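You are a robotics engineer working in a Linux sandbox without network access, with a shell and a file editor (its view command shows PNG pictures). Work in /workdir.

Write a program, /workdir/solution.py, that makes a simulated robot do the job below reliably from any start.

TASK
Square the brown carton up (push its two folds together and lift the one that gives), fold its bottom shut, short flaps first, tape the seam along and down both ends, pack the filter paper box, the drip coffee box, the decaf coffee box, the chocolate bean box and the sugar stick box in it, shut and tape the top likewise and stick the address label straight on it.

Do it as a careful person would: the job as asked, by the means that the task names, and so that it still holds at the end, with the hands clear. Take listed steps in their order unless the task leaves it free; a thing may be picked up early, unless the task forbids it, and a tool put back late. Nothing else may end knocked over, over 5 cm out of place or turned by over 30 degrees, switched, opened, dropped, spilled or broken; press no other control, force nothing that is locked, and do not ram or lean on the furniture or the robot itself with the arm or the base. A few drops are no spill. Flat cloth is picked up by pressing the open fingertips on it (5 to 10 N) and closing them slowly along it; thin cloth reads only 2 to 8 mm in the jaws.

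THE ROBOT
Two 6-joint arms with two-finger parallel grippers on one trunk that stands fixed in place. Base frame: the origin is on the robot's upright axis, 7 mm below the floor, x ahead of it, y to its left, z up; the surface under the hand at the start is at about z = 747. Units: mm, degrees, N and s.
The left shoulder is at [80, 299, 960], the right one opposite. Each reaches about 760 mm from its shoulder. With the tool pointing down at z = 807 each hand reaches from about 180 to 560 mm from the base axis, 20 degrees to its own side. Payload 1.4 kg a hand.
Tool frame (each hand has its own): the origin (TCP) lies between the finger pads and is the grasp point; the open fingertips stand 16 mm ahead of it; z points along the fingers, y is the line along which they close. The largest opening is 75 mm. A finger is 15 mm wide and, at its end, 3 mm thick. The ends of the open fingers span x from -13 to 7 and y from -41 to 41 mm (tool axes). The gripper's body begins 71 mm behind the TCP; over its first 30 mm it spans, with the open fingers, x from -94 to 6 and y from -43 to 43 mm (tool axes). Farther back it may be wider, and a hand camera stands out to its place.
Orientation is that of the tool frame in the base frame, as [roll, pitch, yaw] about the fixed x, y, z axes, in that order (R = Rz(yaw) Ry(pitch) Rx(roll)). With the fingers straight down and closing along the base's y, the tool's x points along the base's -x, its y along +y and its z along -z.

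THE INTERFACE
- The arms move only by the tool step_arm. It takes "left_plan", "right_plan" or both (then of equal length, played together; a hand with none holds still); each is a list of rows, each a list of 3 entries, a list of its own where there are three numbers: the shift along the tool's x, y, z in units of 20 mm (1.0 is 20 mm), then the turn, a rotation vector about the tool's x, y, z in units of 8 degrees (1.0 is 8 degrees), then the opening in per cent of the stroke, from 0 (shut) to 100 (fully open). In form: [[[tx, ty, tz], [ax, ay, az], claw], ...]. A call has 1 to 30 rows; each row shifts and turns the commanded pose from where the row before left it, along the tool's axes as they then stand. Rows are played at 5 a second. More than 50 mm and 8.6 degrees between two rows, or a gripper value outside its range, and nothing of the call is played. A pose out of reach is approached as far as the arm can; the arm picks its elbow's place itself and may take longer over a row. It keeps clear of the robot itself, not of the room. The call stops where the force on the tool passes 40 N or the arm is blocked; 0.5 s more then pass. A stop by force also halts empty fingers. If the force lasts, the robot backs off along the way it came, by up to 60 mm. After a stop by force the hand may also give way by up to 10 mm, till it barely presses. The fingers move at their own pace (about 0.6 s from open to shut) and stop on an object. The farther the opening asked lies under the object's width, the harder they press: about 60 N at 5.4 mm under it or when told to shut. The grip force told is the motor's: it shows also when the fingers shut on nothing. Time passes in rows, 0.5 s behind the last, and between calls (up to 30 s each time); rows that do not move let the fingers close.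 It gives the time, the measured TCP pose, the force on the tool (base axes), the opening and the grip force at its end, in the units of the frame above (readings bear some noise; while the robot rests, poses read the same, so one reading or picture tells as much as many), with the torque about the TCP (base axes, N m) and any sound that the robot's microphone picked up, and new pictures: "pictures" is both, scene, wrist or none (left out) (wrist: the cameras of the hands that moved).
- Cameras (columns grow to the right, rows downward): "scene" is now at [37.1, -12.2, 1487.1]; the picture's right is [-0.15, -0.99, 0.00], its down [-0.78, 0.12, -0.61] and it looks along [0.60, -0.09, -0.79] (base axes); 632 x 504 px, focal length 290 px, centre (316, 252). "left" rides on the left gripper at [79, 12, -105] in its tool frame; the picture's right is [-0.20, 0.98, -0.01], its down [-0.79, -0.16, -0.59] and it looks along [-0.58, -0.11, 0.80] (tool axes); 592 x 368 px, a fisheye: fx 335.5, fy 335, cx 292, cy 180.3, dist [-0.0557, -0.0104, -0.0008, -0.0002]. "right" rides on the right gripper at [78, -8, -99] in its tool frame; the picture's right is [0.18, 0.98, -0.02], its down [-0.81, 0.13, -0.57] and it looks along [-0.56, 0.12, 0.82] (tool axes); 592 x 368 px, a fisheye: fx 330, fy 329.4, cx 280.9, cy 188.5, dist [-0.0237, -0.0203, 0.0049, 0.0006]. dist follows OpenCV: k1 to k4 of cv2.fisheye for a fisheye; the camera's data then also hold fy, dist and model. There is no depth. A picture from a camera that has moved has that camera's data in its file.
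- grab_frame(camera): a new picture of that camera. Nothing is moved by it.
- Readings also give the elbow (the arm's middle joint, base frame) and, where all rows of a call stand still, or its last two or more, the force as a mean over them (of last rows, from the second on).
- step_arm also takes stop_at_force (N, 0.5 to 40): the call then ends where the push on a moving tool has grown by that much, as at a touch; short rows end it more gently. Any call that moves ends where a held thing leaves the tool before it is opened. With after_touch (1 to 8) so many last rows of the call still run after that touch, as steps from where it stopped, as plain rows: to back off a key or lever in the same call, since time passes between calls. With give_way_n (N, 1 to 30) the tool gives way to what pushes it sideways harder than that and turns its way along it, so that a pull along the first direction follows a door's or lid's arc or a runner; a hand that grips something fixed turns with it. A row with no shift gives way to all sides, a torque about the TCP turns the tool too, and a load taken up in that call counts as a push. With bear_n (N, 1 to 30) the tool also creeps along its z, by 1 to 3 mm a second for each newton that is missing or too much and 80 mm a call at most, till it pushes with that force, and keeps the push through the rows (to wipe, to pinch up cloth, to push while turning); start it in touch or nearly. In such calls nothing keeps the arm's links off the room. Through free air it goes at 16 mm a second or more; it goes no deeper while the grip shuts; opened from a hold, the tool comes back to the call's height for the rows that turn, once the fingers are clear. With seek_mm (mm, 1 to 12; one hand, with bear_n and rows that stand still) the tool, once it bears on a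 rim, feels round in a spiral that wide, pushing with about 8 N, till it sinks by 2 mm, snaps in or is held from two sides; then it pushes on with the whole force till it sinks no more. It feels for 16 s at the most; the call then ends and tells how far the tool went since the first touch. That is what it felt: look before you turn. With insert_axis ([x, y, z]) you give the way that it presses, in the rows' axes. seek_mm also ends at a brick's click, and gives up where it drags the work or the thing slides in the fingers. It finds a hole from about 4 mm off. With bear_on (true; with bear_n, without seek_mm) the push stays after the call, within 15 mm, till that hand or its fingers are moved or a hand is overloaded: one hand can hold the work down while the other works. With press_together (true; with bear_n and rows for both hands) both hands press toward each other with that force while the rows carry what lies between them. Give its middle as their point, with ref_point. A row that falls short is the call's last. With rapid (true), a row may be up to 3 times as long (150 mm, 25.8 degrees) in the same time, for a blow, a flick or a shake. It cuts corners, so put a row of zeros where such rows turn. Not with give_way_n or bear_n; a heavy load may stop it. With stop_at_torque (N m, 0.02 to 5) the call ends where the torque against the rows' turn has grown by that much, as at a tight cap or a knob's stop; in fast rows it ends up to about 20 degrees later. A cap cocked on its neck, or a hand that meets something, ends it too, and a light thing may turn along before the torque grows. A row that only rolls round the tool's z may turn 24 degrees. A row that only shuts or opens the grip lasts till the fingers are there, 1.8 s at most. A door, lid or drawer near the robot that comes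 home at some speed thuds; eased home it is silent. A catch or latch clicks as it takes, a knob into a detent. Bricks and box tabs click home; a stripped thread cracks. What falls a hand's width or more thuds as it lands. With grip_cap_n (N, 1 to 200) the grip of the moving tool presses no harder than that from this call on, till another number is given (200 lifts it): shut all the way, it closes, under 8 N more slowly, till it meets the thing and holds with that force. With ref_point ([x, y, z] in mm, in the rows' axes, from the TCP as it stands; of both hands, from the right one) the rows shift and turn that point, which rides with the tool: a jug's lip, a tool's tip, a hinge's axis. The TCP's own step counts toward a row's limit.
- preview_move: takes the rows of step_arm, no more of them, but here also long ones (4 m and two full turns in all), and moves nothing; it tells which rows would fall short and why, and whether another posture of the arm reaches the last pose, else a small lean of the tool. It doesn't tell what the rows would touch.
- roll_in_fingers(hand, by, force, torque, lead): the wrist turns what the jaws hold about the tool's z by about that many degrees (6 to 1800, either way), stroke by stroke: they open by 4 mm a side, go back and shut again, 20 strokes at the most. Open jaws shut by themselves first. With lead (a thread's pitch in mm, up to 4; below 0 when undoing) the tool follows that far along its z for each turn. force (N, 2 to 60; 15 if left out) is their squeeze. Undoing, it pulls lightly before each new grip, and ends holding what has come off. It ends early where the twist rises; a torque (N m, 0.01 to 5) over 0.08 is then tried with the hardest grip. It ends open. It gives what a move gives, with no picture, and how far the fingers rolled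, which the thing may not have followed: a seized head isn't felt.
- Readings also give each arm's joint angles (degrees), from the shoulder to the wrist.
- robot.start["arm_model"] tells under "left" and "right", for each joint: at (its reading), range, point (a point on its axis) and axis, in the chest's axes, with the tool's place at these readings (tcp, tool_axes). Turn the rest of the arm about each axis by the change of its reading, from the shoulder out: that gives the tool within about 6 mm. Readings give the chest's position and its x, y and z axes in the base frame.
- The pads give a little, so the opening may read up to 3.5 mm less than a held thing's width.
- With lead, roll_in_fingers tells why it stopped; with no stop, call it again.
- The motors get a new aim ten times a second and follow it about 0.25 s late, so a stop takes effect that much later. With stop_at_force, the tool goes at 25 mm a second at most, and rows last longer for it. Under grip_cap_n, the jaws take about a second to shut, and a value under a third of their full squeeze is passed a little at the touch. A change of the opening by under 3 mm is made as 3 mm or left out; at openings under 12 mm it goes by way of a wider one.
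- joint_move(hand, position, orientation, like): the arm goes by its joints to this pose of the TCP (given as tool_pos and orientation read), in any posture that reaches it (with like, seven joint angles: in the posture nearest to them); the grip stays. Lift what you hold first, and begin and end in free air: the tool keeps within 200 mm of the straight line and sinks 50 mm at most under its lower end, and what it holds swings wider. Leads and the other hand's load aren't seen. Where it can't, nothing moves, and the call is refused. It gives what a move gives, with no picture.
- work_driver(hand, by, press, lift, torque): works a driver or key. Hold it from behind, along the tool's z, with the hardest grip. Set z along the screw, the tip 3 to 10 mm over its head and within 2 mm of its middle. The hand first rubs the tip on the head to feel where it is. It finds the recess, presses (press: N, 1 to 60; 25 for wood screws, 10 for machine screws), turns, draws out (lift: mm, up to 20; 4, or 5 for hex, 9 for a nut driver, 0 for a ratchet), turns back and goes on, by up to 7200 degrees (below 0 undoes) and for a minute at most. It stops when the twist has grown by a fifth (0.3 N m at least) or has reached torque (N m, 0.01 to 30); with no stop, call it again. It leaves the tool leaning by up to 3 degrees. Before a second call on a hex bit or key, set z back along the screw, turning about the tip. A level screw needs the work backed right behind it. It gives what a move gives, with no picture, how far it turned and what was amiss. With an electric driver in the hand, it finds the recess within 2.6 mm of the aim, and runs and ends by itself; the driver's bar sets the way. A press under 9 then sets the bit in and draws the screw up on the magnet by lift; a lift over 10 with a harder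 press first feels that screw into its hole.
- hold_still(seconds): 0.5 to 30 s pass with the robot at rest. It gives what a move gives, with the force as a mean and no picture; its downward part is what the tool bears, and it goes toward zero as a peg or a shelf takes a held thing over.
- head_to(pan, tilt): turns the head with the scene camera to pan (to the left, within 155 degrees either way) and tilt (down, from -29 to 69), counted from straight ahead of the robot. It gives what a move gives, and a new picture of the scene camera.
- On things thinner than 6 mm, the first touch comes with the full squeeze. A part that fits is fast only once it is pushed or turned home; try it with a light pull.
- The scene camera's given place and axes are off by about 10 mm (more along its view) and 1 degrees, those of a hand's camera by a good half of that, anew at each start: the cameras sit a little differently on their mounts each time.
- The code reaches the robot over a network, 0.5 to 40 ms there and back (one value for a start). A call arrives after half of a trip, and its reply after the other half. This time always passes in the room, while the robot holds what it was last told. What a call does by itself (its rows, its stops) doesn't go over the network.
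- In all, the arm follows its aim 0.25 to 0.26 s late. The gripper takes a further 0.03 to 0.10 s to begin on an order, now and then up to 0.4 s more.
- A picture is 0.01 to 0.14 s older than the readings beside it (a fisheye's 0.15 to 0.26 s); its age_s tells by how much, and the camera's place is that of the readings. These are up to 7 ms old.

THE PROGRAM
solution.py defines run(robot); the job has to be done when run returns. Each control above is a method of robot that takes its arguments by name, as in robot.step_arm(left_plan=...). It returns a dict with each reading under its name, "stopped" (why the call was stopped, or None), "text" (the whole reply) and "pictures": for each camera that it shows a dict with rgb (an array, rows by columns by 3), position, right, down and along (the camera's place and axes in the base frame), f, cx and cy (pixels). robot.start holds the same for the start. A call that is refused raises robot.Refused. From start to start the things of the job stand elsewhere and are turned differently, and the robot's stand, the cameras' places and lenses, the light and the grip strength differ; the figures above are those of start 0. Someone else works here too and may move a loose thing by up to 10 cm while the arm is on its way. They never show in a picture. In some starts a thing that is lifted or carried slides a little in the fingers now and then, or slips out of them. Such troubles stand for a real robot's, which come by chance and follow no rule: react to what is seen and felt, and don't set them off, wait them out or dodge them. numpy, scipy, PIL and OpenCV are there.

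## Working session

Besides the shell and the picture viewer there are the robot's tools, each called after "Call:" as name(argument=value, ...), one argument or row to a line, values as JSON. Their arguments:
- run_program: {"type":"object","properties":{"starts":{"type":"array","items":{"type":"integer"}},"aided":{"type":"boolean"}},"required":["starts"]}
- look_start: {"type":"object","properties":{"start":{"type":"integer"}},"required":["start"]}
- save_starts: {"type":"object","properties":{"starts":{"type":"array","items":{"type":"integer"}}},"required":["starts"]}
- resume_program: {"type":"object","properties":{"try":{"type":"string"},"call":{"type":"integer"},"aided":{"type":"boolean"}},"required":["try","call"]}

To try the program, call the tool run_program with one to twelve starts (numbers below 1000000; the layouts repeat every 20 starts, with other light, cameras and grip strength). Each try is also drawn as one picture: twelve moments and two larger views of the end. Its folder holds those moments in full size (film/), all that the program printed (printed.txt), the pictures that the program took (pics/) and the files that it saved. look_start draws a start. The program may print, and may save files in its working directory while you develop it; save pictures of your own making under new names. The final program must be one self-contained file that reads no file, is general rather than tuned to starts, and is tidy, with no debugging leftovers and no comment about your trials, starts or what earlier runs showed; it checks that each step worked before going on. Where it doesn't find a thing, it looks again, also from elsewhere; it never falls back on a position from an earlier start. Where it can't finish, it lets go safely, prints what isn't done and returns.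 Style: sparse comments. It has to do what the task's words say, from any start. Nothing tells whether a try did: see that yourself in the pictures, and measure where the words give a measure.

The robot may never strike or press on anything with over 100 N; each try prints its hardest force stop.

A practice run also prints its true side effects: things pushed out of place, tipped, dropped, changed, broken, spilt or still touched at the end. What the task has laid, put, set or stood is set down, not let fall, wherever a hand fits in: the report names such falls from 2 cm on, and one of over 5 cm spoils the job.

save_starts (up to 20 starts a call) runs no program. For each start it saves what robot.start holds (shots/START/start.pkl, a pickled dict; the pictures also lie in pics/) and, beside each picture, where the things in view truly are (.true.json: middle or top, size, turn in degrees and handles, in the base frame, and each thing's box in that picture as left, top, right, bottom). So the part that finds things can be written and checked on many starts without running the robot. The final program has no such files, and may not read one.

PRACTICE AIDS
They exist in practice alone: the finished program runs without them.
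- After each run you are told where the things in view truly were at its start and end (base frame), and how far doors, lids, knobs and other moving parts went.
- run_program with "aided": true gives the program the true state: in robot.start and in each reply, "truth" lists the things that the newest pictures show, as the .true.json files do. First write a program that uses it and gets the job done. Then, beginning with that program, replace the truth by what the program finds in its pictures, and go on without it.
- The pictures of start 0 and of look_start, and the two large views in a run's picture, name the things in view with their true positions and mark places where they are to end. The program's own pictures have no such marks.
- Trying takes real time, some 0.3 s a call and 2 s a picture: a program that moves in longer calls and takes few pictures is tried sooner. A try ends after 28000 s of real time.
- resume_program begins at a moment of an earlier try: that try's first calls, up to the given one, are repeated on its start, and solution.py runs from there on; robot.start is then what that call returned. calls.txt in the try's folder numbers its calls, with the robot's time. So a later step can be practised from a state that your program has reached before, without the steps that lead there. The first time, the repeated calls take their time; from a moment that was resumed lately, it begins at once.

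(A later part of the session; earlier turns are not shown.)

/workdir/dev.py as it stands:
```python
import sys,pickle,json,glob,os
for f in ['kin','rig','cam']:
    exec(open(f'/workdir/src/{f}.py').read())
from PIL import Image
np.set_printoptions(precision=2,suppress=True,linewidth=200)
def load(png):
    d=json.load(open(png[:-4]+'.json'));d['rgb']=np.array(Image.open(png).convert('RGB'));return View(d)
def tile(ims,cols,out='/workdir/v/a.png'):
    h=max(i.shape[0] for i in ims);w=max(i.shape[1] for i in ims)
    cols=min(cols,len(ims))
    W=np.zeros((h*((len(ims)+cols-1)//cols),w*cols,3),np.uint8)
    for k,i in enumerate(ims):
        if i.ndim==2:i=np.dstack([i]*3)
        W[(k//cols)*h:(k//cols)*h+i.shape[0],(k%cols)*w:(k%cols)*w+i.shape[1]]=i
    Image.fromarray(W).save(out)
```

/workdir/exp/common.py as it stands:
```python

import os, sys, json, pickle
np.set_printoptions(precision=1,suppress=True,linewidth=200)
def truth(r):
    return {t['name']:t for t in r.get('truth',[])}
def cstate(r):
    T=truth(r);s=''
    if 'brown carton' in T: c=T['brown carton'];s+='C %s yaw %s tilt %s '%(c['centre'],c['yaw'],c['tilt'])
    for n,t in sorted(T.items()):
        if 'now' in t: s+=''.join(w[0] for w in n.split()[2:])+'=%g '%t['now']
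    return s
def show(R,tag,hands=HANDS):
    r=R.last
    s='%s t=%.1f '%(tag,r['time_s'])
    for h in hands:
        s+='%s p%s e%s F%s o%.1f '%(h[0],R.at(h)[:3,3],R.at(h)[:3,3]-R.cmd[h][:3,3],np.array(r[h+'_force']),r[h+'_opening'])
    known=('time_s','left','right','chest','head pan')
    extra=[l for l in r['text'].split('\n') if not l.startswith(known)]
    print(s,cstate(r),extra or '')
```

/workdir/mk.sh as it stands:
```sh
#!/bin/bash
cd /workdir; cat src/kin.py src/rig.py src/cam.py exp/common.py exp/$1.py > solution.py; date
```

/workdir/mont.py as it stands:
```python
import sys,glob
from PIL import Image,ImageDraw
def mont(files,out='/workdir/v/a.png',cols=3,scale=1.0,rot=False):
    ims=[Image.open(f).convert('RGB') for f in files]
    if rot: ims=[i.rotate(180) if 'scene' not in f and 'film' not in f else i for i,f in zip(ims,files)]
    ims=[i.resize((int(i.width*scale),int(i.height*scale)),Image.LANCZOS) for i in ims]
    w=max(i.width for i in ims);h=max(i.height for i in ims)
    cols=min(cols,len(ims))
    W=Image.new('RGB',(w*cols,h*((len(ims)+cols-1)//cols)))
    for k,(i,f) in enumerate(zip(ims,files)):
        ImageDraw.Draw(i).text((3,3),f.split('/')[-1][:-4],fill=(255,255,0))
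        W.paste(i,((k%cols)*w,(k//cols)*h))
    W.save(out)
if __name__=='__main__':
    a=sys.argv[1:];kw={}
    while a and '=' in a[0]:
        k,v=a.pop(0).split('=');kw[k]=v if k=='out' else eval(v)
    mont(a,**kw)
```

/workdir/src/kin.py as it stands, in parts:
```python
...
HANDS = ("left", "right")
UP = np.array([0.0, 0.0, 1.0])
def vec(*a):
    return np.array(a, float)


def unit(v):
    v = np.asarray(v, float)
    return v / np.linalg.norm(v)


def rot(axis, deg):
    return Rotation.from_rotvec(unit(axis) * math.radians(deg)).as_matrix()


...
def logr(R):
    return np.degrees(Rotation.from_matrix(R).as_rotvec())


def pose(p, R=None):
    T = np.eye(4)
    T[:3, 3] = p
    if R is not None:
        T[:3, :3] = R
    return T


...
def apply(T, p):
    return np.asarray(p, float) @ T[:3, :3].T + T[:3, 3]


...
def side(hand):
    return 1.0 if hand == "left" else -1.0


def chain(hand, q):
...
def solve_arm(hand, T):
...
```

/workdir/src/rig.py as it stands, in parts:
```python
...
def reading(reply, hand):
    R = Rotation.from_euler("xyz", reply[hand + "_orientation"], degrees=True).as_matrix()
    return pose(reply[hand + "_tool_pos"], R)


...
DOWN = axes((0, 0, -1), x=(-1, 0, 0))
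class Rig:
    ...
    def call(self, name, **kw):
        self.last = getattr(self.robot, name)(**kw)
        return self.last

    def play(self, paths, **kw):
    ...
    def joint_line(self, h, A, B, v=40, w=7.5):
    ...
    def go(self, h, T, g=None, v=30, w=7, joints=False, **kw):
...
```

Call:
run_program(
  starts=[0],
  aided=true,
)

```text
start 0: the program ran to its end; ended at 66 s after 41 calls; force stops 0; side effects: mo carton left is still touched; picture: runs/005_start0/film.png
truly, at the start (base frame, mm): brown carton middle [436.0, 54.0, 748.0], turned -94.0 degrees; filter paper box middle [618.0, 102.0, 761.0], turned 123.0 degrees; brown carton inside top [392.0, 57.0, 825.0], turned -94.0 degrees; drip coffee box middle [556.0, 224.0, 767.0], turned -10.0 degrees; decaf coffee box middle [620.0, 367.0, 767.0], turned 90.0 degrees; chocolate bean box middle [439.0, 298.0, 764.0], turned 178.0 degrees; sugar stick box middle [324.0, 360.0, 762.0], turned 8.0 degrees; address label middle [374.0, -428.0, 822.0], turned -94.0 degrees; brown carton back bottom flap middle [338.0, -90.0, 758.0], turned to 0.0 degrees (shut 90.0, open 0.0); brown carton front bottom flap middle [348.0, 60.0, 748.0], turned to 0.0 degrees (shut 90.0, open 0.0); brown carton back wall middle [427.0, -95.0, 758.0], turned to 178.0 degrees (shut 90.0, open 0.0); brown carton left bottom flap middle [354.0, 95.0, 755.0], turned to 0.0 degrees (shut 90.0, open 0.0); brown carton left wall middle [439.0, 89.0, 755.0], turned to 2.0 degrees (shut 90.0, open 0.0); brown carton back top flap middle [516.0, -101.0, 758.0], turned to 0.0 degrees (shut 90.0, open 0.0); brown carton front top flap middle [525.0, 49.0, 748.0], turned to 0.0 degrees (shut 90.0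, open 0.0); brown carton left top flap middle [523.0, 84.0, 755.0], turned to 0.0 degrees (shut 90.0, open 0.0)
truly, at the end (base frame, mm): brown carton middle [435.0, 62.0, 748.0], turned -94.0 degrees; filter paper box middle [618.0, 102.0, 761.0], turned 123.0 degrees; brown carton inside top [391.0, 65.0, 825.0], turned -94.0 degrees; drip coffee box middle [556.0, 224.0, 767.0], turned -10.0 degrees; decaf coffee box middle [620.0, 367.0, 767.0], turned 90.0 degrees; chocolate bean box middle [439.0, 298.0, 764.0], turned 178.0 degrees; sugar stick box middle [324.0, 360.0, 762.0], turned 8.0 degrees; brown carton left wall middle [437.0, 97.0, 755.0], turned to 2.0 degrees (shut 90.0, open 0.0); brown carton right wall middle [422.0, -123.0, 751.0], turned to 2.0 degrees (shut 90.0, open 0.0); brown carton back wall middle [425.0, -88.0, 758.0], turned to 178.0 degrees (shut 90.0, open 0.0); brown carton left top flap middle [522.0, 91.0, 755.0], turned to 0.0 degrees (shut 90.0, open 0.0); brown carton left bottom flap middle [353.0, 103.0, 755.0], turned to 0.0 degrees (shut 90.0, open 0.0); brown carton right top flap middle [507.0, -129.0, 751.0], turned to -0.0 degrees (shut 90.0, open 0.0); brown carton right bottom flap middle [338.0, -117.0, 751.0], turned to -0.0 degrees (shut 90.0, open 0.0); brown carton back top flap middle [513.0, -94.0, 758.0], turned to 0.0 degrees (shut 90.0, open 0.0); brown carton back bottom flap middle [336.0, -82.0, 758.0], turned to 0.0 degrees (shut 90.0, open 0.0)
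truly, parts that move: brown carton back bottom flap turns from 90 (shut) to 0 (open) degrees: 0 at the start, 0 to 0 on the way, 0 at the end; brown carton front bottom flap turns from 90 (shut) to 0 (open) degrees: 0 at the start, 0 to 0 on the way, 0 at the end; brown carton back wall turns from 90 (shut) to 0 (open) degrees: 178 at the start, 178 to 178 on the way, 178 at the end; brown carton left bottom flap turns from 90 (shut) to 0 (open) degrees: 0 at the start, 0 to 0 on the way, 0 at the end; brown carton left wall turns from 90 (shut) to 0 (open) degrees: 2 at the start, 2 to 2 on the way, 2 at the end; brown carton back top flap turns from 90 (shut) to 0 (open) degrees: 0 at the start, 0 to 0 on the way, 0 at the end; brown carton front top flap turns from 90 (shut) to 0 (open) degrees: 0 at the start, 0 to 0 on the way, 0 at the end; brown carton left top flap turns from 90 (shut) to 0 (open) degrees: 0 at the start, 0 to 0 on the way, 0 at the end
78 fbf=0 ftf=0 lbf=0 ltf=0 lw=2  
arc 70 t=52.5 l p[444.7 184.6 766.7] e[-0.2  3.7 -1.4] F[0.9 0.8 0. ] o41.1 r p[423.2 -96.3 885.7] e[-2.4 -1.6 -5.7] F[ 0.9  0.8 -0.3] o41.1  C [435.0, 62.0, 748.0] yaw -94.0 tilt 0 bbf=0 btf=0 bw=178 fbf=0 ftf=0 lbf=0 ltf=0 lw=2  
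arc 60 t=53.9 l p[444.7 184.6 766.7] e[-0.2  3.7 -1.4] F[ 1.4 -0.5  0.2] o41.1 r p[ 421.4 -120.   875.5] e[-2.5 -1.6 -4.8] F[ 1.9  0.9 -0.2] o41.1  C [435.0, 62.0, 748.0] yaw -94.0 tilt 0 bbf=0 btf=0 bw=178 lbf=0 ltf=0 lw=2 rbf=-0 rtf=-0 rw=2  
arc 50 t=55.2 l p[444.7 184.6 766.7] e[-0.2  3.7 -1.4] F[ 0.8  0.4 -0.6] o41.1 r p[ 420.4 -141.   863.1] e[-2.1 -1.3 -4.7] F[ 1.8  1.9 -0.5] o41.1  C [435.0, 62.0, 748.0] yaw -94.0 tilt 0 bbf=0 btf=0 bw=178 lbf=0 ltf=0 lw=2 rbf=-0 rtf=-0 rw=2  
wait t=65.7 l p[444.7 184.6 766.7] e[-0.2  3.7 -1.4] F[ 0.3 -0.7  0.7] o41.1 r p[ 420.4 -141.   863. ] e[-2.1 -1.3 -4.8] F[ 2.6  0.  -0.6] o41.1  C [435.0, 62.0, 748.0] yaw -94.0 tilt 0 bbf=0 btf=0 bw=178 lbf=0 ltf=0 lw=2 rbf=-0 rtf=-0 rw=2  
............................................................................................................................................................................................................................................................................................................................................................................................................................................................................................................................................................................................................................................................................................................................................................................................................................................................................................................................................................................................................................................................................................................................................................................................................................................................................................................................................................................................................................................................................................................................................................
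```

```bash
cd /workdir; D=$(ls -d runs/* | tail -1); cut -c1-330 $D/printed.txt | grep -v '^\.\.\.'
```

```text
above t=12.9 l p[449.4 200.7 791.1] e[3.3 2.9 6. ] F[0.1 0.  0.1] o41.1 r p[ 418.6 -233.8  794.6] e[ 2.7 -0.7  6.8] F[-1.  -1.1  0.8] o41.1  C [436.0, 54.0, 748.0] yaw -94.0 tilt 0 btf=0 bw=178 lbf=0 ltf=0 lw=2 rbf=-0 rw=2  
touch t=15.6 l p[448.6 200.8 766.2] e[0. 0. 0.] F[-0.7  0.4  0.4] o41.1 r p[ 418.5 -234.6  795.1] e[ 2.6 -1.5  7.3] F[ 0.2 -1.  -0.2] o41.1  C [436.0, 54.0, 748.0] yaw -94.0 tilt 0 bw=178 ftf=0 lbf=0 ltf=0 lw=2 rbf=-0 rw=2  ["stopped in row 11 (left hand): the force on the tool changed by as much as was asked; the commanded pose
time_s: 15.6
left_tool_pos: [448.6, 200.8, 766.2]
left_orientation: [179.7, 34.6, 86.5]
left_force: [-0.7, 0.4, 0.4]
left_wrist_torque: [0.02, 0.02, 0.01]
left_opening: 41.1
left_finger_force: 0.0
left_joint angles: [6.0, 41.1, 0.0, 101.2, 35.7, 55.5, -86.8]
left_elbow: [251.9, 280.0, 1159.1]
right_tool_pos: [418.5, -234.6, 795.1]
right_orientation: [-179.1, 9.8, -94.6]
right_force: [0.2, -1.0, -0.2]
right_wrist_torque: [0.01, -0.02, 0.01]
right_opening: 41.1
right_finger_force: 0.0
right_joint angles: [12.7, 30.9, 0.0, 108.2, 37.0, 80.9, -72.3]
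right_elbow: [211.9, -266.1, 1186.0]
left joints allow a turn about the tool's z of: [30.0, -210.0]
chest position: [0.1, 0.1, 960.1]
chest axes: [[1.0, 0.0, 0.0], [0.0, 1.0, 0.0], [0.0, 0.0, 1.0]]
head pan, tilt: [0.1, 57.9]
stopped in row 11 (left hand): the force on the tool changed by as much as was asked; the commanded pose now lies on the row's line, as far along as the tool got
still t=16.3 l p[448.7 200.8 766.2] e[0.1 0.  0. ] F[ 0.   0.1 -0.5] o41.1 r p[ 418.5 -234.6  795.1] e[ 2.6 -1.5  7.3] F[-0.1  0.  -0.5] o41.1  C [436.0, 54.0, 748.0] yaw -94.0 tilt 0 bw=178 ftf=0 lbf=0 ltf=0 lw=2 rbf=-0 rw=2  
touch t=19.4 l p[448.7 201.2 766.3] e[0.1 0.4 0.1] F[0.  0.2 0.2] o41.1 r p[ 419.4 -233.2  763.4] e[0. 0. 0.] F[0.  0.  1.9] o41.1  C [436.0, 54.0, 748.0] yaw -94.0 tilt 0 btf=0 bw=178 lbf=0 ltf=0 lw=2 rbf=-0 rw=2  ["stopped in row 12 (right hand): the force on the tool changed by as much as was asked; the commanded pose now lie
still t=20.1 l p[448.7 201.1 766.3] e[0.1 0.3 0.1] F[0.1 0.1 0.3] o41.1 r p[ 419.7 -234.2  763.3] e[ 0.3 -1.  -0.1] F[1.1 0.9 1.8] o41.1  C [436.0, 54.0, 748.0] yaw -94.0 tilt 0 btf=0 bw=178 lbf=0 ltf=0 lw=2 rbf=-0 rw=2  
6.029998637043718 0.6446118735865412
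up t=21.5 l p[448.3 200.  766.4] e[ 2.2  2.2 -1.7] F[0.5 0.5 0.1] o41.1 r p[ 419.4 -234.4  763.6] e[ 3.5 -1.3 -1.8] F[1.1 0.6 0.7] o41.1  C [436.0, 54.0, 748.0] yaw -94.0 tilt 0 btf=0 bw=178 lbf=0 ltf=0 lw=2 rbf=-0 rw=2  
in t=22.8 l p[444.7 184.8 766.5] e[-0.2  3.9 -1.6] F[ 0.6  0.7 -0.4] o41.1 r p[ 419.5 -234.1  763.4] e[ 3.6 -1.  -2. ] F[ 1.4 -0.2  1.6] o41.1  C [436.0, 54.0, 748.0] yaw -94.0 tilt 0 bw=178 ftf=0 lbf=0 ltf=0 lw=2 rbf=-0 rw=2  
in -275 t=24.0 l p[444.7 185.  766.5] e[-0.2  4.1 -1.6] F[ 0.7 -0.4 -0.3] o41.1 r p[ 416.9 -225.8  763.5] e[ 0.3 -2.7 -1.9] F[-0.6 -1.   0. ] o41.1  C [436.0, 54.0, 748.0] yaw -94.0 tilt 0 bw=178 ftf=0 lbf=0 ltf=0 lw=2 rbf=-0 rw=2  
in -270 t=24.9 l p[444.7 184.9 766.5] e[-0.2  4.  -1.6] F[ 0.5  0.3 -0.3] o41.1 r p[ 416.3 -220.8  763.9] e[-0.7 -2.7 -1.5] F[-1.3 -1.1 -0.6] o41.1  C [436.0, 54.0, 748.0] yaw -94.0 tilt 0 bbf=0 bw=178 lbf=0 ltf=0 lw=2 rbf=-0 rw=2  
in -265 t=25.8 l p[444.7 184.9 766.5] e[-0.2  4.  -1.6] F[0.4 0.3 0.4] o41.1 r p[ 417.4 -216.1  765.3] e[ 0.1 -3.  -0.1] F[-1.3 -1.4  0.4] o41.1  C [436.0, 54.0, 748.0] yaw -94.0 tilt 0 bbf=0 bw=178 lbf=0 ltf=0 lw=2 rbf=-0 rw=2  
in -260 t=26.7 l p[444.7 184.9 766.5] e[-0.2  4.  -1.6] F[ 1.  -0.3  0.5] o41.1 r p[ 418.3 -211.8  767. ] e[ 0.6 -3.7  1.6] F[-0.8 -1.   0.1] o41.1  C [436.0, 57.0, 748.0] yaw -93.0 tilt 0 bbf=0 bw=178 lbf=0 ltf=0 lw=2 rbf=-0 rw=2  
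in -255 t=27.4 l p[444.7 184.9 766.5] e[-0.2  4.  -1.6] F[ 0.5  0.5 -0.2] o41.1 r p[ 418.4 -207.1  767.6] e[ 0.4 -3.9  2.2] F[-1.4 -0.9  0. ] o41.1  C [436.0, 61.0, 748.0] yaw -93.0 tilt 0 bbf=0 bw=178 lbf=0 ltf=0 lw=2 rbf=-0 rw=2  
in -250 t=28.4 l p[444.7 185.  766.5] e[-0.2  4.1 -1.6] F[ 2.1  1.2 -0.1] o41.1 r p[ 418.3 -206.3  767.4] e[-0.1 -8.1  2. ] F[-2.2 -2.3  1.7] o41.1  C [436.0, 61.0, 748.0] yaw -93.0 tilt 0 bbf=0 bw=178 lbf=0 ltf=0 lw=2 rbf=-0 rw=2  
in -245 t=29.3 l p[444.8 184.9 766.5] e[-0.1  4.  -1.6] F[1.1 0.8 1. ] o41.1 r p[ 417.2 -205.2  767.8] e[ -1.5 -12.    2.4] F[-2.3 -3.2  1.8] o41.1  C [436.0, 62.0, 748.0] yaw -94.0 tilt 0 bbf=0 bw=178 lbf=0 ltf=0 lw=2 rbf=-0 rw=2  
arc 10 t=31.3 l p[444.8 185.  766.5] e[-0.1  4.1 -1.6] F[1.7 0.1 1.7] o41.1 r p[ 415.2 -198.1  781.2] e[-3.7 -7.2 -7.7] F[ 2.   0.8 -1.6] o41.1  C [435.0, 62.0, 748.0] yaw -94.0 tilt 0 bw=178 lbf=0 ltf=0 lw=2 rbf=-0 rtf=-0 rw=2  
arc 20 t=32.6 l p[444.8 185.  766.5] e[-0.1  4.1 -1.6] F[-0.3  1.5  1.5] o41.1 r p[ 416.5 -190.   804. ] e[-2.8 -5.8 -7.7] F[-0.8 -0.9 -0.1] o41.1  C [435.0, 62.0, 748.0] yaw -94.0 tilt 0 bw=178 lbf=0 ltf=0 lw=2 rbf=-0 rtf=-0 rw=2  
arc 30 t=34.0 l p[444.8 185.  766.5] e[-0.1  4.1 -1.6] F[0.8 0.3 0.4] o41.1 r p[ 418.  -179.2  824.3] e[-2.1 -6.1 -8.6] F[-1.  -1.1 -1.4] o41.1  C [435.0, 62.0, 748.0] yaw -94.0 tilt 0 bw=178 lbf=0 ltf=0 lw=2 rbf=-0 rtf=-0 rw=2  
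arc 40 t=35.3 l p[444.8 184.9 766.5] e[-0.1  4.  -1.6] F[ 1.3 -0.3  1.1] o41.1 r p[ 420.5 -163.5  843.7] e[-0.7 -5.3 -8.1] F[-0.9  0.1  0.1] o41.1  C [435.0, 62.0, 748.0] yaw -94.0 tilt 0 btf=0 bw=178 lbf=0 ltf=0 lw=2 rbf=-0 rtf=-0 rw=2  
arc 50 t=36.6 l p[444.8 184.9 766.6] e[-0.1  4.  -1.5] F[ 1.  -0.1  0.7] o41.1 r p[ 422.4 -143.5  863. ] e[-0.1 -3.8 -4.8] F[-1.5 -0.9 -0.6] o41.1  C [435.0, 62.0, 748.0] yaw -94.0 tilt 0 btf=0 bw=178 lbf=0 ltf=0 lw=2 rbf=-0 rtf=-0 rw=2  
arc 60 t=38.0 l p[444.8 184.9 766.6] e[-0.1  4.  -1.5] F[1.4 0.3 1.4] o41.1 r p[ 425.1 -121.9  882.8] e[ 1.2 -3.5  2.5] F[-1.5 -1.4 -0.6] o41.1  C [435.0, 62.0, 748.0] yaw -94.0 tilt 0 btf=0 bw=178 fbf=0 ftf=0 lbf=0 ltf=0 lw=2 rtf=-0 rw=2  
arc 70 t=39.3 l p[444.8 184.8 766.6] e[-0.1  3.9 -1.5] F[1.  0.5 1.4] o41.1 r p[425.8 -96.8 893.2] e[ 0.2 -2.1  1.8] F[-3.2 -1.4 -0.8] o41.1  C [435.0, 62.0, 748.0] yaw -94.0 tilt 0 bbf=0 btf=0 bw=178 fbf=0 ftf=0 lbf=0 ltf=0 lw=2 rw=2  
arc 80 t=40.6 l p[444.8 184.8 766.6] e[-0.1  3.9 -1.5] F[1.5 0.4 0.7] o41.1 r p[427.9 -70.7 900.2] e[ 0.5 -1.2  2.1] F[-1.8 -1.3 -0.4] o41.1  C [435.0, 62.0, 748.0] yaw -94.0 tilt 0 bbf=0 btf=0 bw=178 fbf=0 ftf=0 lbf=0 ltf=0 lw=2 rw=2  
arc 90 t=41.9 l p[444.8 184.8 766.6] e[-0.1  3.9 -1.5] F[1.8 0.  0.2] o41.1 r p[428.9 -43.8 902.4] e[-0.3 -0.3  2. ] F[-3.2 -2.8  0.3] o41.1  C [435.0, 62.0, 748.0] yaw -94.0 tilt 0 bbf=0 btf=0 bw=178 fbf=0 ftf=0 lbf=0 ltf=0 lw=2  
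arc 100 t=43.3 l p[444.8 184.7 766.6] e[-0.1  3.8 -1.5] F[ 0.9 -0.4  0.2] o41.1 r p[431.3 -17.6 901.2] e[ 0.3 -0.   3.1] F[-2.1 -2.1 -1.9] o41.1  C [435.0, 62.0, 748.0] yaw -94.0 tilt 0 bbf=0 btf=0 bw=178 fbf=0 ftf=0 lbf=0 ltf=0 lw=2  
arc 110 t=44.6 l p[444.8 184.7 766.6] e[-0.1  3.8 -1.5] F[ 1.5 -0.2  0. ] o41.1 r p[433.3   7.5 894.5] e[ 0.5 -0.1  3.1] F[-4.3 -3.2 -1.2] o41.1  C [435.0, 62.0, 748.0] yaw -94.0 tilt 0 bbf=0 btf=0 bw=178 fbf=0 ftf=0 lbf=0 ltf=0 lw=2  
arc 120 t=45.9 l p[444.7 184.7 766.6] e[-0.2  3.8 -1.5] F[1.  0.8 0.9] o41.1 r p[434.8  30.8 884.6] e[ 0.4 -0.5  4.3] F[-3.6 -3.7 -0.2] o41.1  C [435.0, 62.0, 748.0] yaw -94.0 tilt 0 bbf=0 btf=0 bw=178 fbf=0 ftf=0 lbf=0 ltf=0 lw=2  
arc 110 t=47.2 l p[444.7 184.6 766.7] e[-0.2  3.7 -1.4] F[1.  0.7 0.8] o41.1 r p[427.1   8.2 883.9] e[-5.7  0.6 -7.5] F[3.8 2.8 0.7] o41.1  C [435.0, 62.0, 748.0] yaw -94.0 tilt 0 bbf=0 btf=0 bw=178 fbf=0 ftf=0 lbf=0 ltf=0 lw=2  
arc 100 t=48.6 l p[444.7 184.6 766.7] e[-0.2  3.7 -1.4] F[ 0.9 -0.1  0.5] o41.1 r p[426.7 -16.8 890.3] e[-4.3  0.8 -7.8] F[1.2 0.6 0. ] o41.1  C [435.0, 62.0, 748.0] yaw -94.0 tilt 0 bbf=0 btf=0 bw=178 fbf=0 ftf=0 lbf=0 ltf=0 lw=2  
arc 90 t=49.9 l p[444.7 184.6 766.7] e[-0.2  3.7 -1.4] F[1.6 0.6 0.4] o41.1 r p[425.9 -43.7 894.1] e[-3.3 -0.2 -6.3] F[ 3.4  2.2 -0.2] o41.1  C [435.0, 62.0, 748.0] yaw -94.0 tilt 0 bbf=0 btf=0 bw=178 fbf=0 ftf=0 lbf=0 ltf=0 lw=2  
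arc 80 t=51.2 l p[444.7 184.6 766.7] e[-0.2  3.7 -1.4] F[0.2 0.3 0.6] o41.1 r p[424.1 -70.2 891.7] e[-3.3 -0.7 -6.4] F[ 2.3 -0.5  0.8] o41.1  C [435.0, 62.0, 748.0] yaw -94.0 tilt 0 bbf=0 btf=0 bw=178 fbf=0 ftf=0 lbf=0 ltf=0 lw=2  
arc 70 t=52.5 l p[444.7 184.6 766.7] e[-0.2  3.7 -1.4] F[0.9 0.8 0. ] o41.1 r p[423.2 -96.3 885.7] e[-2.4 -1.6 -5.7] F[ 0.9  0.8 -0.3] o41.1  C [435.0, 62.0, 748.0] yaw -94.0 tilt 0 bbf=0 btf=0 bw=178 fbf=0 ftf=0 lbf=0 ltf=0 lw=2  
arc 60 t=53.9 l p[444.7 184.6 766.7] e[-0.2  3.7 -1.4] F[ 1.4 -0.5  0.2] o41.1 r p[ 421.4 -120.   875.5] e[-2.5 -1.6 -4.8] F[ 1.9  0.9 -0.2] o41.1  C [435.0, 62.0, 748.0] yaw -94.0 tilt 0 bbf=0 btf=0 bw=178 lbf=0 ltf=0 lw=2 rbf=-0 rtf=-0 rw=2  
arc 50 t=55.2 l p[444.7 184.6 766.7] e[-0.2  3.7 -1.4] F[ 0.8  0.4 -0.6] o41.1 r p[ 420.4 -141.   863.1] e[-2.1 -1.3 -4.7] F[ 1.8  1.9 -0.5] o41.1  C [435.0, 62.0, 748.0] yaw -94.0 tilt 0 bbf=0 btf=0 bw=178 lbf=0 ltf=0 lw=2 rbf=-0 rtf=-0 rw=2  
wait t=65.7 l p[444.7 184.6 766.7] e[-0.2  3.7 -1.4] F[ 0.3 -0.7  0.7] o41.1 r p[ 420.4 -141.   863. ] e[-2.1 -1.3 -4.8] F[ 2.6  0.  -0.6] o41.1  C [435.0, 62.0, 748.0] yaw -94.0 tilt 0 bbf=0 btf=0 bw=178 lbf=0 ltf=0 lw=2 rbf=-0 rtf=-0 rw=2  
```

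```bash
cd /workdir; cat > exp/e4.py <<'EOF'
def run(robot):
    R=Rig(robot);log=[]
    rng=np.random.default_rng(1)
    def rec(tag):
        log.append((tag,{h:R.cmd[h].copy() for h in HANDS},R.last))
    R.call('hold_still',seconds=4);rec('start')
    home={h:pose((300,side(h)*480,970),rot(UP,side(h)*35)@DOWN) for h in HANDS}
    for h in HANDS: R.go(h,home[h],joints=True)
    R.call('hold_still',seconds=4);rec('home')
    for p,t in [(0,58),(25,50),(-25,50),(0,35),(0,69)]:
        R.call('head_to',pan=p,tilt=t);rec('head')
    z0=truth(R.last)['brown carton']['foot_top_z'][0]
    for h in HANDS:
        n=0
        while n<24:
            Rt=rot(UP,-side(h)*25+rng.uniform(-95,95))@rot((0,1,0),-rng.uniform(-25,35))@rot((1,0,0),rng.uniform(-25,25))@DOWN
            tgt=vec(rng.uniform(380,560),side(h)*rng.uniform(-60,250),z0)
            T=pose(tgt-Rt@unit((-0.45,0,1))*rng.uniform(230,480)-Rt@vec(78,0,-100),Rt)
            q,m=solve_arm(h,T)
            if m<5 or T[2,3]<z0+120 or T[0,3]>520 or min(apply(T,(90,0,-110))[0],T[0,3])<230: continue
            P=R.joint_line(h,R.cmd[h],T)
            if min(Q[2,3] for Q in P)<z0+110 or max(Q[0,3] for Q in P)>540: continue
            R.go(h,T,joints=True);rec('moved')
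            R.play({h:[(T,100)]*8},pictures='wrist');rec('view');n+=1
        R.go(h,home[h],joints=True)
    c=truth(R.call('grab_frame',camera='scene'))['brown carton']
    R.call('hold_still',seconds=0.5)
    for h in HANDS:
        for Rt in (rot(UP,-side(h)*30)@DOWN,):
            p=vec(c['centre'][0]-60,c['centre'][1]-75+side(h)*100,z0+28)
            R.go(h,pose(p+(0,0,100),Rt),joints=True,g=0)
            for dz in (20,0,-10,-20,-30,-20,-10,0,20):
                T=pose(p+(0,0,dz),Rt)
                R.go(h,T,v=6);R.play({h:[(T,0)]*8},pictures='wrist');rec('press')
            R.go(h,pose(p+(0,0,100),Rt))
        R.go(h,home[h],joints=True)
    pickle.dump(log,open('log.pkl','wb'))
    print([r['stopped'] for _,_,r in log if r['stopped']])
EOF
./mk.sh e4
```

```text
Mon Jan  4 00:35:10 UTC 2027
```

Call:
run_program(
  starts=[1,9],
  aided=true,
)

```text
start 1: the program crashed; ended at 250 s after 108 calls; force stops 0; side effects: none; picture: runs/006_start1/film.png
truly, at the start (base frame, mm): brown carton middle [354.0, 103.0, 742.0], turned -84.0 degrees; filter paper box middle [308.0, 304.0, 754.0], turned 111.0 degrees; brown carton inside top [310.0, 98.0, 818.0], turned -84.0 degrees; drip coffee box middle [225.0, 457.0, 760.0], turned -135.0 degrees; decaf coffee box middle [415.0, 260.0, 760.0], turned 167.0 degrees; chocolate bean box middle [363.0, 435.0, 757.0], turned 42.0 degrees; sugar stick box middle [210.0, 302.0, 755.0], turned -25.0 degrees; address label middle [371.0, -383.0, 815.0], turned -84.0 degrees; brown carton back bottom flap middle [281.0, -55.0, 751.0], turned to 0.0 degrees (shut 90.0, open 0.0); brown carton front bottom flap middle [266.0, 94.0, 742.0], turned to 0.0 degrees (shut 90.0, open 0.0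); brown carton left bottom flap middle [266.0, 129.0, 748.0], turned to 0.0 degrees (shut 90.0, open 0.0); brown carton back wall middle [369.0, -46.0, 751.0], turned to 178.0 degrees (shut 90.0, open 0.0); brown carton left wall middle [351.0, 138.0, 748.0], turned to 2.0 degrees (shut 90.0, open 0.0); brown carton back top flap middle [458.0, -38.0, 751.0], turned to 0.0 degrees (shut 90.0, open 0.0); brown carton front top flap middle [443.0, 112.0, 742.0], turned to 0.0 degrees (shut 90.0, open 0.0); brown carton left top flap middle [435.0, 146.0, 748.0], turned to 0.0 degrees (shut 90.0, open 0.0)
truly, at the end (base frame, mm): filter paper box middle [308.0, 304.0, 754.0], turned 111.0 degrees; brown carton inside top [310.0, 98.0, 818.0], turned -84.0 degrees; drip coffee box middle [225.0, 457.0, 760.0], turned -135.0 degrees; decaf coffee box middle [415.0, 260.0, 760.0], turned 167.0 degrees; chocolate bean box middle [363.0, 435.0, 757.0], turned 42.0 degrees; sugar stick box middle [210.0, 302.0, 755.0], turned -25.0 degrees; address label middle [371.0, -383.0, 815.0], turned -84.0 degrees; label feeder middle [404.0, -380.0, 777.0], turned -84.0 degrees; roast sample tin middle [402.0, -721.0, 771.0], turned -84.0 degrees; slate coaster middle [331.0, 737.0, 744.0], turned -48.0 degrees; red tape gun middle [430.0, -232.0, 769.0], turned 4.0 degrees; riser knob middle [491.0, -708.0, 749.0], turned -84.0 degrees; roast sample tin middle [409.0, -795.0, 771.0], turned -84.0 degrees; size sign middle [459.0, 788.0, 775.0], turned -57.0 degrees; riser post middle [576.0, -706.0, 801.0], turned -84.0 degrees; riser knob middle [496.0, -760.0, 749.0], turned -84.0 degrees
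truly, parts that move: brown carton back bottom flap turns from 90 (shut) to 0 (open) degrees: 0 at the start, 0 to 0 on the way, 0 at the end; brown carton front bottom flap turns from 90 (shut) to 0 (open) degrees: 0 at the start, 0 to 0 on the way, 0 at the end; brown carton left bottom flap turns from 90 (shut) to 0 (open) degrees: 0 at the start, 0 to 0 on the way, 0 at the end; brown carton back wall turns from 90 (shut) to 0 (open) degrees: 178 at the start, 178 to 178 on the way, 178 at the end; brown carton left wall turns from 90 (shut) to 0 (open) degrees: 2 at the start, 2 to 2 on the way, 2 at the end; brown carton back top flap turns from 90 (shut) to 0 (open) degrees: 0 at the start, 0 to 0 on the way, 0 at the end; brown carton front top flap turns from 90 (shut) to 0 (open) degrees: 0 at the start, 0 to 0 on the way, 0 at the end; brown carton left top flap turns from 90 (shut) to 0 (open) degrees: 0 at the start, 0 to 0 on the way, 0 at the end
Traceback (most recent call last):
  File "solution.py", line 267, in run
    c=truth(R.call('grab_frame',camera='scene'))['brown carton']
      ~~~~~~~~~~~~~~~~~~~~~~~~~~~~~~~~~~~~~~~~~~^^^^^^^^^^^^^^^^
KeyError: 'brown carton'

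start 9: the program ran to its end; ended at 325 s after 151 calls; force stops 0; side effects: none; picture: runs/006_start9/film.png
truly, at the start (base frame, mm): brown carton middle [366.0, 93.0, 747.0], turned -99.0 degrees; filter paper box middle [404.0, 397.0, 760.0], turned -178.0 degrees; brown carton inside top [322.0, 100.0, 824.0], turned -99.0 degrees; drip coffee box middle [315.0, 480.0, 766.0], turned -75.0 degrees; decaf coffee box middle [260.0, 307.0, 766.0], turned -156.0 degrees; chocolate bean box middle [590.0, 344.0, 763.0], turned 56.0 degrees; sugar stick box middle [449.0, 294.0, 761.0], turned -65.0 degrees; address label middle [419.0, -400.0, 821.0], turned -72.0 degrees; label feeder middle [450.0, -389.0, 783.0], turned -72.0 degrees; red tape gun middle [472.0, -210.0, 775.0], turned -4.0 degrees; brown carton left bottom flap middle [288.0, 141.0, 754.0], turned to 0.0 degrees (shut 90.0, open 0.0); brown carton left wall middle [372.0, 128.0, 754.0], turned to 2.0 degrees (shut 90.0, open 0.0); brown carton right wall middle [337.0, -90.0, 750.0], turned to 2.0 degrees (shut 90.0, open 0.0); brown carton front bottom flap middle [278.0, 107.0, 747.0], turned to 0.0 degrees (shut 90.0, open 0.0); brown carton right top flap middle [421.0, -103.0, 750.0], turned to -0.0 degrees (shut 90.0, open 0.0); brown carton right bottom flap middle [253.0, -76.0, 750.0], turned to -0.0 degrees (shut 90.0, open 0.0)
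truly, at the end (base frame, mm): brown carton middle [366.0, 93.0, 747.0], turned -99.0 degrees; filter paper box middle [404.0, 397.0, 760.0], turned -178.0 degrees; brown carton inside top [322.0, 100.0, 824.0], turned -99.0 degrees; drip coffee box middle [315.0, 480.0, 766.0], turned -75.0 degrees; decaf coffee box middle [260.0, 307.0, 766.0], turned -156.0 degrees; chocolate bean box middle [590.0, 344.0, 763.0], turned 56.0 degrees; sugar stick box middle [449.0, 294.0, 761.0], turned -65.0 degrees; address label middle [419.0, -400.0, 821.0], turned -72.0 degrees; label feeder middle [450.0, -389.0, 783.0], turned -72.0 degrees; roast sample tin middle [408.0, -715.0, 777.0], turned -87.0 degrees; riser knob middle [497.0, -706.0, 755.0], turned -87.0 degrees; slate coaster middle [313.0, 777.0, 750.0], turned -36.0 degrees; roast sample tin middle [412.0, -790.0, 777.0], turned -87.0 degrees; red tape gun middle [472.0, -210.0, 775.0], turned -4.0 degrees; brown carton left bottom flap middle [288.0, 141.0, 754.0], turned to 0.4 degrees (shut 90.0, open 0.0); riser post middle [583.0, -708.0, 807.0], turned -87.0 degrees
truly, parts that move: brown carton left bottom flap turns from 90 (shut) to 0 (open) degrees: 0 at the start, 0 to 0.4 on the way, 0.4 at the end; brown carton left wall turns from 90 (shut) to 0 (open) degrees: 2 at the start, 2 to 2 on the way, 2 at the end; brown carton right wall turns from 90 (shut) to 0 (open) degrees: 2 at the start, 2 to 2 on the way, 2 at the end; brown carton front bottom flap turns from 90 (shut) to 0 (open) degrees: 0 at the start, 0 to 0 on the way, -0 at the end; brown carton right top flap turns from 90 (shut) to 0 (open) degrees: -0 at the start, -0 to -0 on the way, -0 at the end; brown carton right bottom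 flap turns from 90 (shut) to 0 (open) degrees: -0 at the start, -0 to -0 on the way, -0 at the end; brown carton back wall turns from 90 (shut) to 0 (open) degrees: 178 at the start, 178 to 178 on the way, 178 at the end; brown carton back top flap turns from 90 (shut) to 0 (open) degrees: 0 at the start, 0 to 0 on the way, 0 at the end
[]
```

```bash
cd /workdir; cat >> src/kin.py <<'EOF'


def jacobian(hand, q):
    T = chain(hand, q)[-1]
    J = np.zeros((6, 6))
    for i in range(6):
        S = chain(hand, q + 0.01 * np.eye(6)[i])[-1]
        J[:3, i] = (S[:3, 3] - T[:3, 3]) / 1000 / math.radians(0.01)
        J[3:, i] = logr(S[:3, :3] @ T[:3, :3].T) / 0.01
    return J
EOF
cat > an1.py <<'EOF'
from dev import *
log=pickle.load(open('runs/006_start9/log.pkl','rb'))
for h in HANDS:
    D=[];TAU=[];tags=[]
    for tag,cmd,r in log:
        q=solve_arm(h,reading(r,h))[0];qc=solve_arm(h,cmd[h])[0]
        tau=-jacobian(h,q).T@np.r_[r[h+'_force'],r[h+'_wrist_torque']]
        D.append(qc-q);TAU.append(tau);tags.append(tag)
        if tag in('start','home') or (tag=='press' and h in r['pictures']): print(tag,qc-q,tau,r[h+'_force'],(cmd[h]-reading(r,h))[:3,3],reading(r,h)[2,3])
    D=np.array(D);TAU=np.array(TAU)
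    act=np.array([h in r['pictures'] for _,_,r in log])
    for i in range(6):
        k,b=np.polyfit(np.radians(D[act,i]),TAU[act,i],1)
        print(h,i,'k',round(k,1),'b',round(b,3),'res',np.std(TAU[act,i]-k*np.radians(D[act,i])-b).round(3))
    v=act&(np.array(tags)=='view')
    print(np.sort(D[v],0)[[0,2,6,12,17,21,23]])
    print('settle',np.abs(D[v]-D[np.roll(v,-1)]).mean(0))
EOF
python3 an1.py
```

```text
start [ 0.01  0.09 -0.04  0.06  0.01  0.01] [-0.16 -0.01 -0.21 -0.16  0.1   0.02] [-0.7, -0.6, -0.3] [ 0.   0.  -0.1] 1016.1
home [ 0.37  0.56 -0.26 -0.68 -0.42  0.87] [ 0.18 -0.05 -0.55 -0.47 -0.13  0.04] [-2.0, -0.7, -0.3] [ 5.5 -0.6 -2.3] 972.3
press [ 0.07  0.68  0.28 -0.53  0.36  0.07] [ 0.06  0.23  0.36  0.13  0.   -0.03] [0.7, -0.4, 0.5] [-1.   1.5 -4.6] 798.6
press [ 0.06  0.54  0.5  -0.51  0.35  0.06] [-0.27 -0.04 -0.04 -0.04  0.14 -0.04] [-0.5, -0.7, 0.0] [-2.2  2.4 -4.4] 778.4
press [ 0.07  0.95  0.75 -1.26  0.36  0.07] [ 0.05  0.72 -0.28 -0.64 -0.03 -0.01] [-1.6, 1.3, 3.8] [-2.3  2.4 -7.6] 771.6
press [ 0.08  2.41  1.04 -3.01  0.36  0.08] [ 0.04  2.59  1.48 -0.2   0.05  0.  ] [0.5, -0.2, 8.5] [ -2.3   2.3 -16.9] 770.9
press [-0.02  3.84  1.26 -4.68  0.26 -0.02] [ 0.12  4.83  2.13 -0.88  0.05  0.01] [-0.6, 0.9, 17.1] [ -2.1   2.6 -25.8] 769.8
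press [ 0.07  2.37  1.08 -3.02  0.26  0.07] [-0.32  4.43  2.63 -0.25  0.23 -0.03] [0.4, -1.5, 14.3] [ -2.5   2.2 -16.8] 770.8
press [ 0.06  0.98  0.66 -1.1   0.35  0.06] [ 0.02  2.88  1.72 -0.13  0.03  0.03] [0.7, -0.3, 9.2] [-2.4  2.5 -7.4] 771.4
press [ 0.12 -0.37  0.36  0.35  0.37  0.12] [ 0.08  1.04  1.1   0.37 -0.03  0.02] [1.6, -0.8, 2.3] [-2.1  1.9  1.2] 772.8
press [ 0.09 -1.21 -0.53  0.77  0.3   0.09] [ 0.08 -0.11  0.04  0.14 -0.02 -0.02] [0.3, 0.0, -0.7] [ 3.5 -2.1  8. ] 786.0
left 0 k -2.5 b -0.046 res 0.154
left 1 k 40.7 b 0.341 res 0.95
left 2 k 37.3 b 0.179 res 0.604
left 3 k 3.9 b 0.012 res 0.323
left 4 k 1.2 b 0.032 res 0.069
left 5 k 1.4 b -0.006 res 0.04
[[-0.28 -1.23 -1.82 -1.16 -0.63 -0.53]
 [-0.23 -1.09 -0.78 -0.99 -0.54 -0.5 ]
 [-0.1  -0.87 -0.39 -0.52 -0.51 -0.22]
 [ 0.18 -0.55  0.07 -0.08 -0.22  0.32]
 [ 0.38  0.46  0.48  0.54  0.54  0.51]
 [ 0.59  0.88  1.    0.75  0.71  0.77]
 [ 1.    1.46  1.19  1.79  0.81  1.02]]
settle [0.03 0.05 0.08 0.07 0.04 0.06]
start [-0.04 -0.01  0.01 -0.   -0.    0.06] [-0.06 -0.14  0.03  0.17  0.03 -0.  ] [0.6, 0.1, -0.6] [-0.1 -0.1  0. ] 959.2
home [-0.3   0.75 -0.45  0.32 -0.48  0.6 ] [-0.02 -0.03 -0.18 -0.13  0.    0.01] [-0.5, 0.4, -0.2] [ 0.7 -0.2 -1.8] 971.8
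press [-0.17  1.17 -0.25 -0.32  0.5  -0.07] [ 0.18  0.27  0.28  0.07 -0.05  0.02] [0.7, -0.1, 0.7] [ 1.4 -2.1 -5.9] 799.9
press [-0.22  1.05 -0.55  0.09  0.5  -0.22] [ 0.3   0.41  0.25 -0.03 -0.13  0.04] [0.7, -0.6, 1.3] [ 1.9 -2.2 -4.2] 778.2
press [-0.18  1.45 -0.18 -0.79  0.42 -0.18] [ 0.06  0.98  0.44 -0.18 -0.02 -0.  ] [0.0, -0.2, 3.3] [ 1.3 -2.  -8. ] 772.0
press [-0.16  2.75  0.29 -2.65  0.44 -0.16] [ 0.01  3.01  1.04 -0.78  0.06  0.  ] [-1.1, -1.0, 10.6] [  1.2  -2.  -17.6] 771.6
press [-0.2   4.18  0.51 -4.31  0.44 -0.2 ] [ 0.38  5.02  2.04 -0.98 -0.04  0.03] [-0.5, -1.9, 16.9] [  1.4  -2.2 -27.1] 771.1
press [-0.25  2.71  0.36 -2.68  0.44 -0.25] [-0.14  3.74  2.   -0.35  0.15 -0.  ] [0.1, 0.6, 11.7] [  1.4  -2.6 -17.6] 771.6
press [-0.14  1.35  0.07 -1.04  0.44 -0.14] [-0.08  2.13  0.88 -0.37  0.08 -0.01] [-0.7, -0.3, 7.0] [ 0.9 -2.1 -8.3] 772.3
press [-0.17  0.13 -0.46  0.61  0.46 -0.17] [-0.01  0.54  0.03 -0.27  0.05 -0.05] [-0.7, -0.4, 2.2] [ 1.7 -1.7  0.9] 773.1
press [-0.15 -0.86 -0.95  0.79  0.49 -0.14] [ 0.09 -0.28 -0.17  0.03 -0.07  0.01] [0.1, -0.3, -0.9] [5.9 1.9 7.8] 786.2
right 0 k 6.6 b 0.044 res 0.206
right 1 k 37.3 b 0.19 res 0.871
right 2 k 36.6 b 0.348 res 0.485
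right 3 k 6.5 b -0.055 res 0.339
right 4 k 1.7 b -0.003 res 0.099
right 5 k 2.3 b 0.012 res 0.04
[[-0.66 -1.68 -2.02 -0.85 -0.97 -0.85]
 [-0.54 -1.17 -1.38 -0.6  -0.71 -0.79]
 [-0.36 -0.83 -0.81 -0.44 -0.55 -0.7 ]
 [-0.19 -0.5   0.02  0.13  0.18  0.32]
 [ 0.11  0.75  0.2   0.54  0.45  0.51]
 [ 0.27  1.24  0.62  0.99  0.59  0.56]
 [ 0.53  1.67  0.99  1.11  0.64  0.91]]
settle [0.04 0.03 0.04 0.06 0.03 0.03]
```

```bash
cd /workdir; cat > an2.py <<'EOF'
from dev import *
log=pickle.load(open('runs/006_start9/log.pkl','rb'))
h='right'
prev=None
for tag,cmd,r in log:
    q=solve_arm(h,reading(r,h))[0];qc=solve_arm(h,cmd[h])[0]
    if prev is not None and np.abs(qc-prev).max()>1 and tag=='moved':
        tau=-jacobian(h,q).T@np.r_[r[h+'_force'],r[h+'_wrist_torque']]
        print((qc-prev).round(0),qc-q,tau,(cmd[h]-reading(r,h))[:3,3].round(1))
    prev=qc
EOF
python3 an2.py
```

```text
[ 39. -32.  23.  -6.  -2. -75.] [ 0.11 -0.54  0.52 -0.76 -0.53 -0.72] [-0.02 -0.2  -0.03  0.13 -0.01  0.01] [ 1.4  2.  -0.1]
[ 13.  15.  21. -48.   9.  79.] [ 0.05  0.44  0.4  -0.52  0.48  0.56] [ 0.17  0.33  0.21 -0.03 -0.09  0.07] [-0.8 -0.9 -3.5]
[ 31.  36. -52.  26.   1.  92.] [ 0.55  1.17 -0.91  0.65  0.43  0.57] [ 0.44 -0.01 -0.16 -0.12 -0.12  0.06] [-1.9  2.9 -5.4]
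[-18. -10.  20. -12.  11. -80.] [-0.44 -1.19  0.49 -0.46  0.16 -0.61] [-0.05  0.15  0.43  0.32  0.01 -0.05] [ 2.3 -3.2  6.1]
[ -9. -13. -11.  32. -40.  31.] [-0.54 -1.19 -0.37  0.75 -0.6   0.32] [-0.09 -0.33 -0.27  0.03 -0.11  0.05] [-1.  -2.   9.2]
[-10. -16.  31. -32.   3. -49.] [-0.38 -0.69  0.23 -0.38  0.35 -0.66] [ 0.14  0.13  0.85  0.61 -0.05  0.05] [ 1.7 -3.3  2.3]
[ -4.  32. -41.  39.   3.  15.] [-0.43  0.67 -0.34 -0.02  0.51  0.65] [-0.32 -0.26 -0.87 -0.63  0.07  0.08] [ 2.2 -3.3 -3. ]
[ 36.   4.   6. -14.  25. -54.] [ 0.22  0.48  0.99 -0.78  0.64 -0.68] [-0.12 -0.06 -0.04 -0.02  0.07 -0.03] [-1.1 -1.9 -6.4]
[ -8. -20.  -4.   4. -10. 144.] [-0.57 -0.89 -0.18  0.06 -0.59  0.4 ] [-0.51  0.31  0.94  0.71  0.2  -0.07] [ 1.2 -2.3  7.8]
[  -4.   -9.   45.  -40.  -16. -141.] [-0.3  -0.86  0.16 -0.09 -0.45 -0.47] [ 0.02 -0.03  0.53  0.39 -0.02  0.  ] [ 1.2 -0.1  4.2]
[-14.  20. -34.  23.  24.  35.] [-0.26  0.83 -1.02  0.75  0.31  0.38] [-0.34 -0.26 -0.23 -0.05  0.18 -0.02] [ 1.8 -2.  -0.9]
[ 15.  15. -17.   2.   0.  -2.] [ 0.06  0.92 -1.36  1.11  0.59 -0.72] [ 0.05 -0.07 -0.83 -0.78 -0.02 -0.01] [ 1.7 -1.1 -0.8]
[-28.  -5.   0.  15. -21.   9.] [-0.13 -0.83 -0.79  1.36 -0.47  0.55] [-0.07  0.26  1.12  0.97  0.03  0.01] [-1.1  0.8  9.6]
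[ 40.  12. -22.  10.  25.  63.] [ 0.34  1.72 -2.14  1.14  0.44  0.88] [ 0.07 -0.58 -0.97 -0.75 -0.    0.11] [ 1.1  3.4 -3.9]
[ -34.   -9.   21.    8.  -14. -130.] [-0.52 -1.67  0.93  0.34 -0.65 -0.68] [ 0.01  0.09  0.75  0.73 -0.12  0.12] [-3.6 -2.2  6.9]
[ 21. -24.  33. -30.  23.  45.] [ 0.13 -0.72  0.11 -0.33  0.53  0.52] [-0.19 -0.17  0.04  0.1   0.13  0.02] [1.3 0.4 3.7]
[ -2.  21. -31.  17.  -4.  57.] [-0.47  0.75 -0.64  0.32 -0.73  0.46] [-0.05 -0.13 -0.79 -0.7   0.02  0.11] [ 1.3 -0.2 -2.5]
[-12.  -7.  11.  -9. -21. -85.] [-0.63 -0.84  0.04 -0.21 -0.89 -0.83] [-0.35  0.2   0.79  0.63  0.11  0.03] [ 2.4 -1.4  4.8]
[-14.  -0.  -8.  17.   1. -23.] [-0.36 -0.53 -0.81  0.49  0.02 -0.5 ] [ 0.07  0.18  0.57  0.46 -0.02  0.03] [ 2.1 -2.4  6.6]
[ 26.  22. -30.   4.  -8. 161.] [ 0.48  1.27 -1.44  0.53 -0.25  0.81] [-0.18 -0.45 -0.58 -0.39 -0.08  0.12] [-0.2  5.3 -3.3]
[ -14.  -41.   38.  -12.    7. -154.] [-0.19 -0.78  0.21 -0.63  0.61 -0.36] [-0.48  0.21  0.53  0.36  0.2   0.01] [ 1.9 -2.7  4.4]
[ -2.  -7.  12.   8.  -0. 136.] [-0.39 -0.5   0.21  0.36  0.18  0.49] [-0.07  0.32  0.72  0.39  0.14 -0.06] [-1.4 -2.7  1.2]
[  7.   3. -12.  -0.   3. -93.] [ 0.06  0.65 -0.78  0.02  0.22 -0.86] [-0.17 -0.19 -0.64 -0.37  0.17 -0.07] [3.6 0.3 0.5]
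[-26.   8.  11.  -2. -28. -29.] [-0.24  1.34  0.06 -0.6  -0.71 -0.73] [ 0.05 -0.02  0.05  0.02 -0.02 -0.05] [ 2.9  0.2 -6.3]
```

```bash
cd /workdir; P=runs/006_start9/pics; python3 mont.py rot=1 cols=4 scale=0.7 $(ls $P/*_left.png | tail -n +2 | head -6) $(ls $P/*_right.png | tail -n +2 | head -6) $(ls runs/006_start1/pics/*_right.png | tail -n +2 | head -4)
```

```text
(no output)
```

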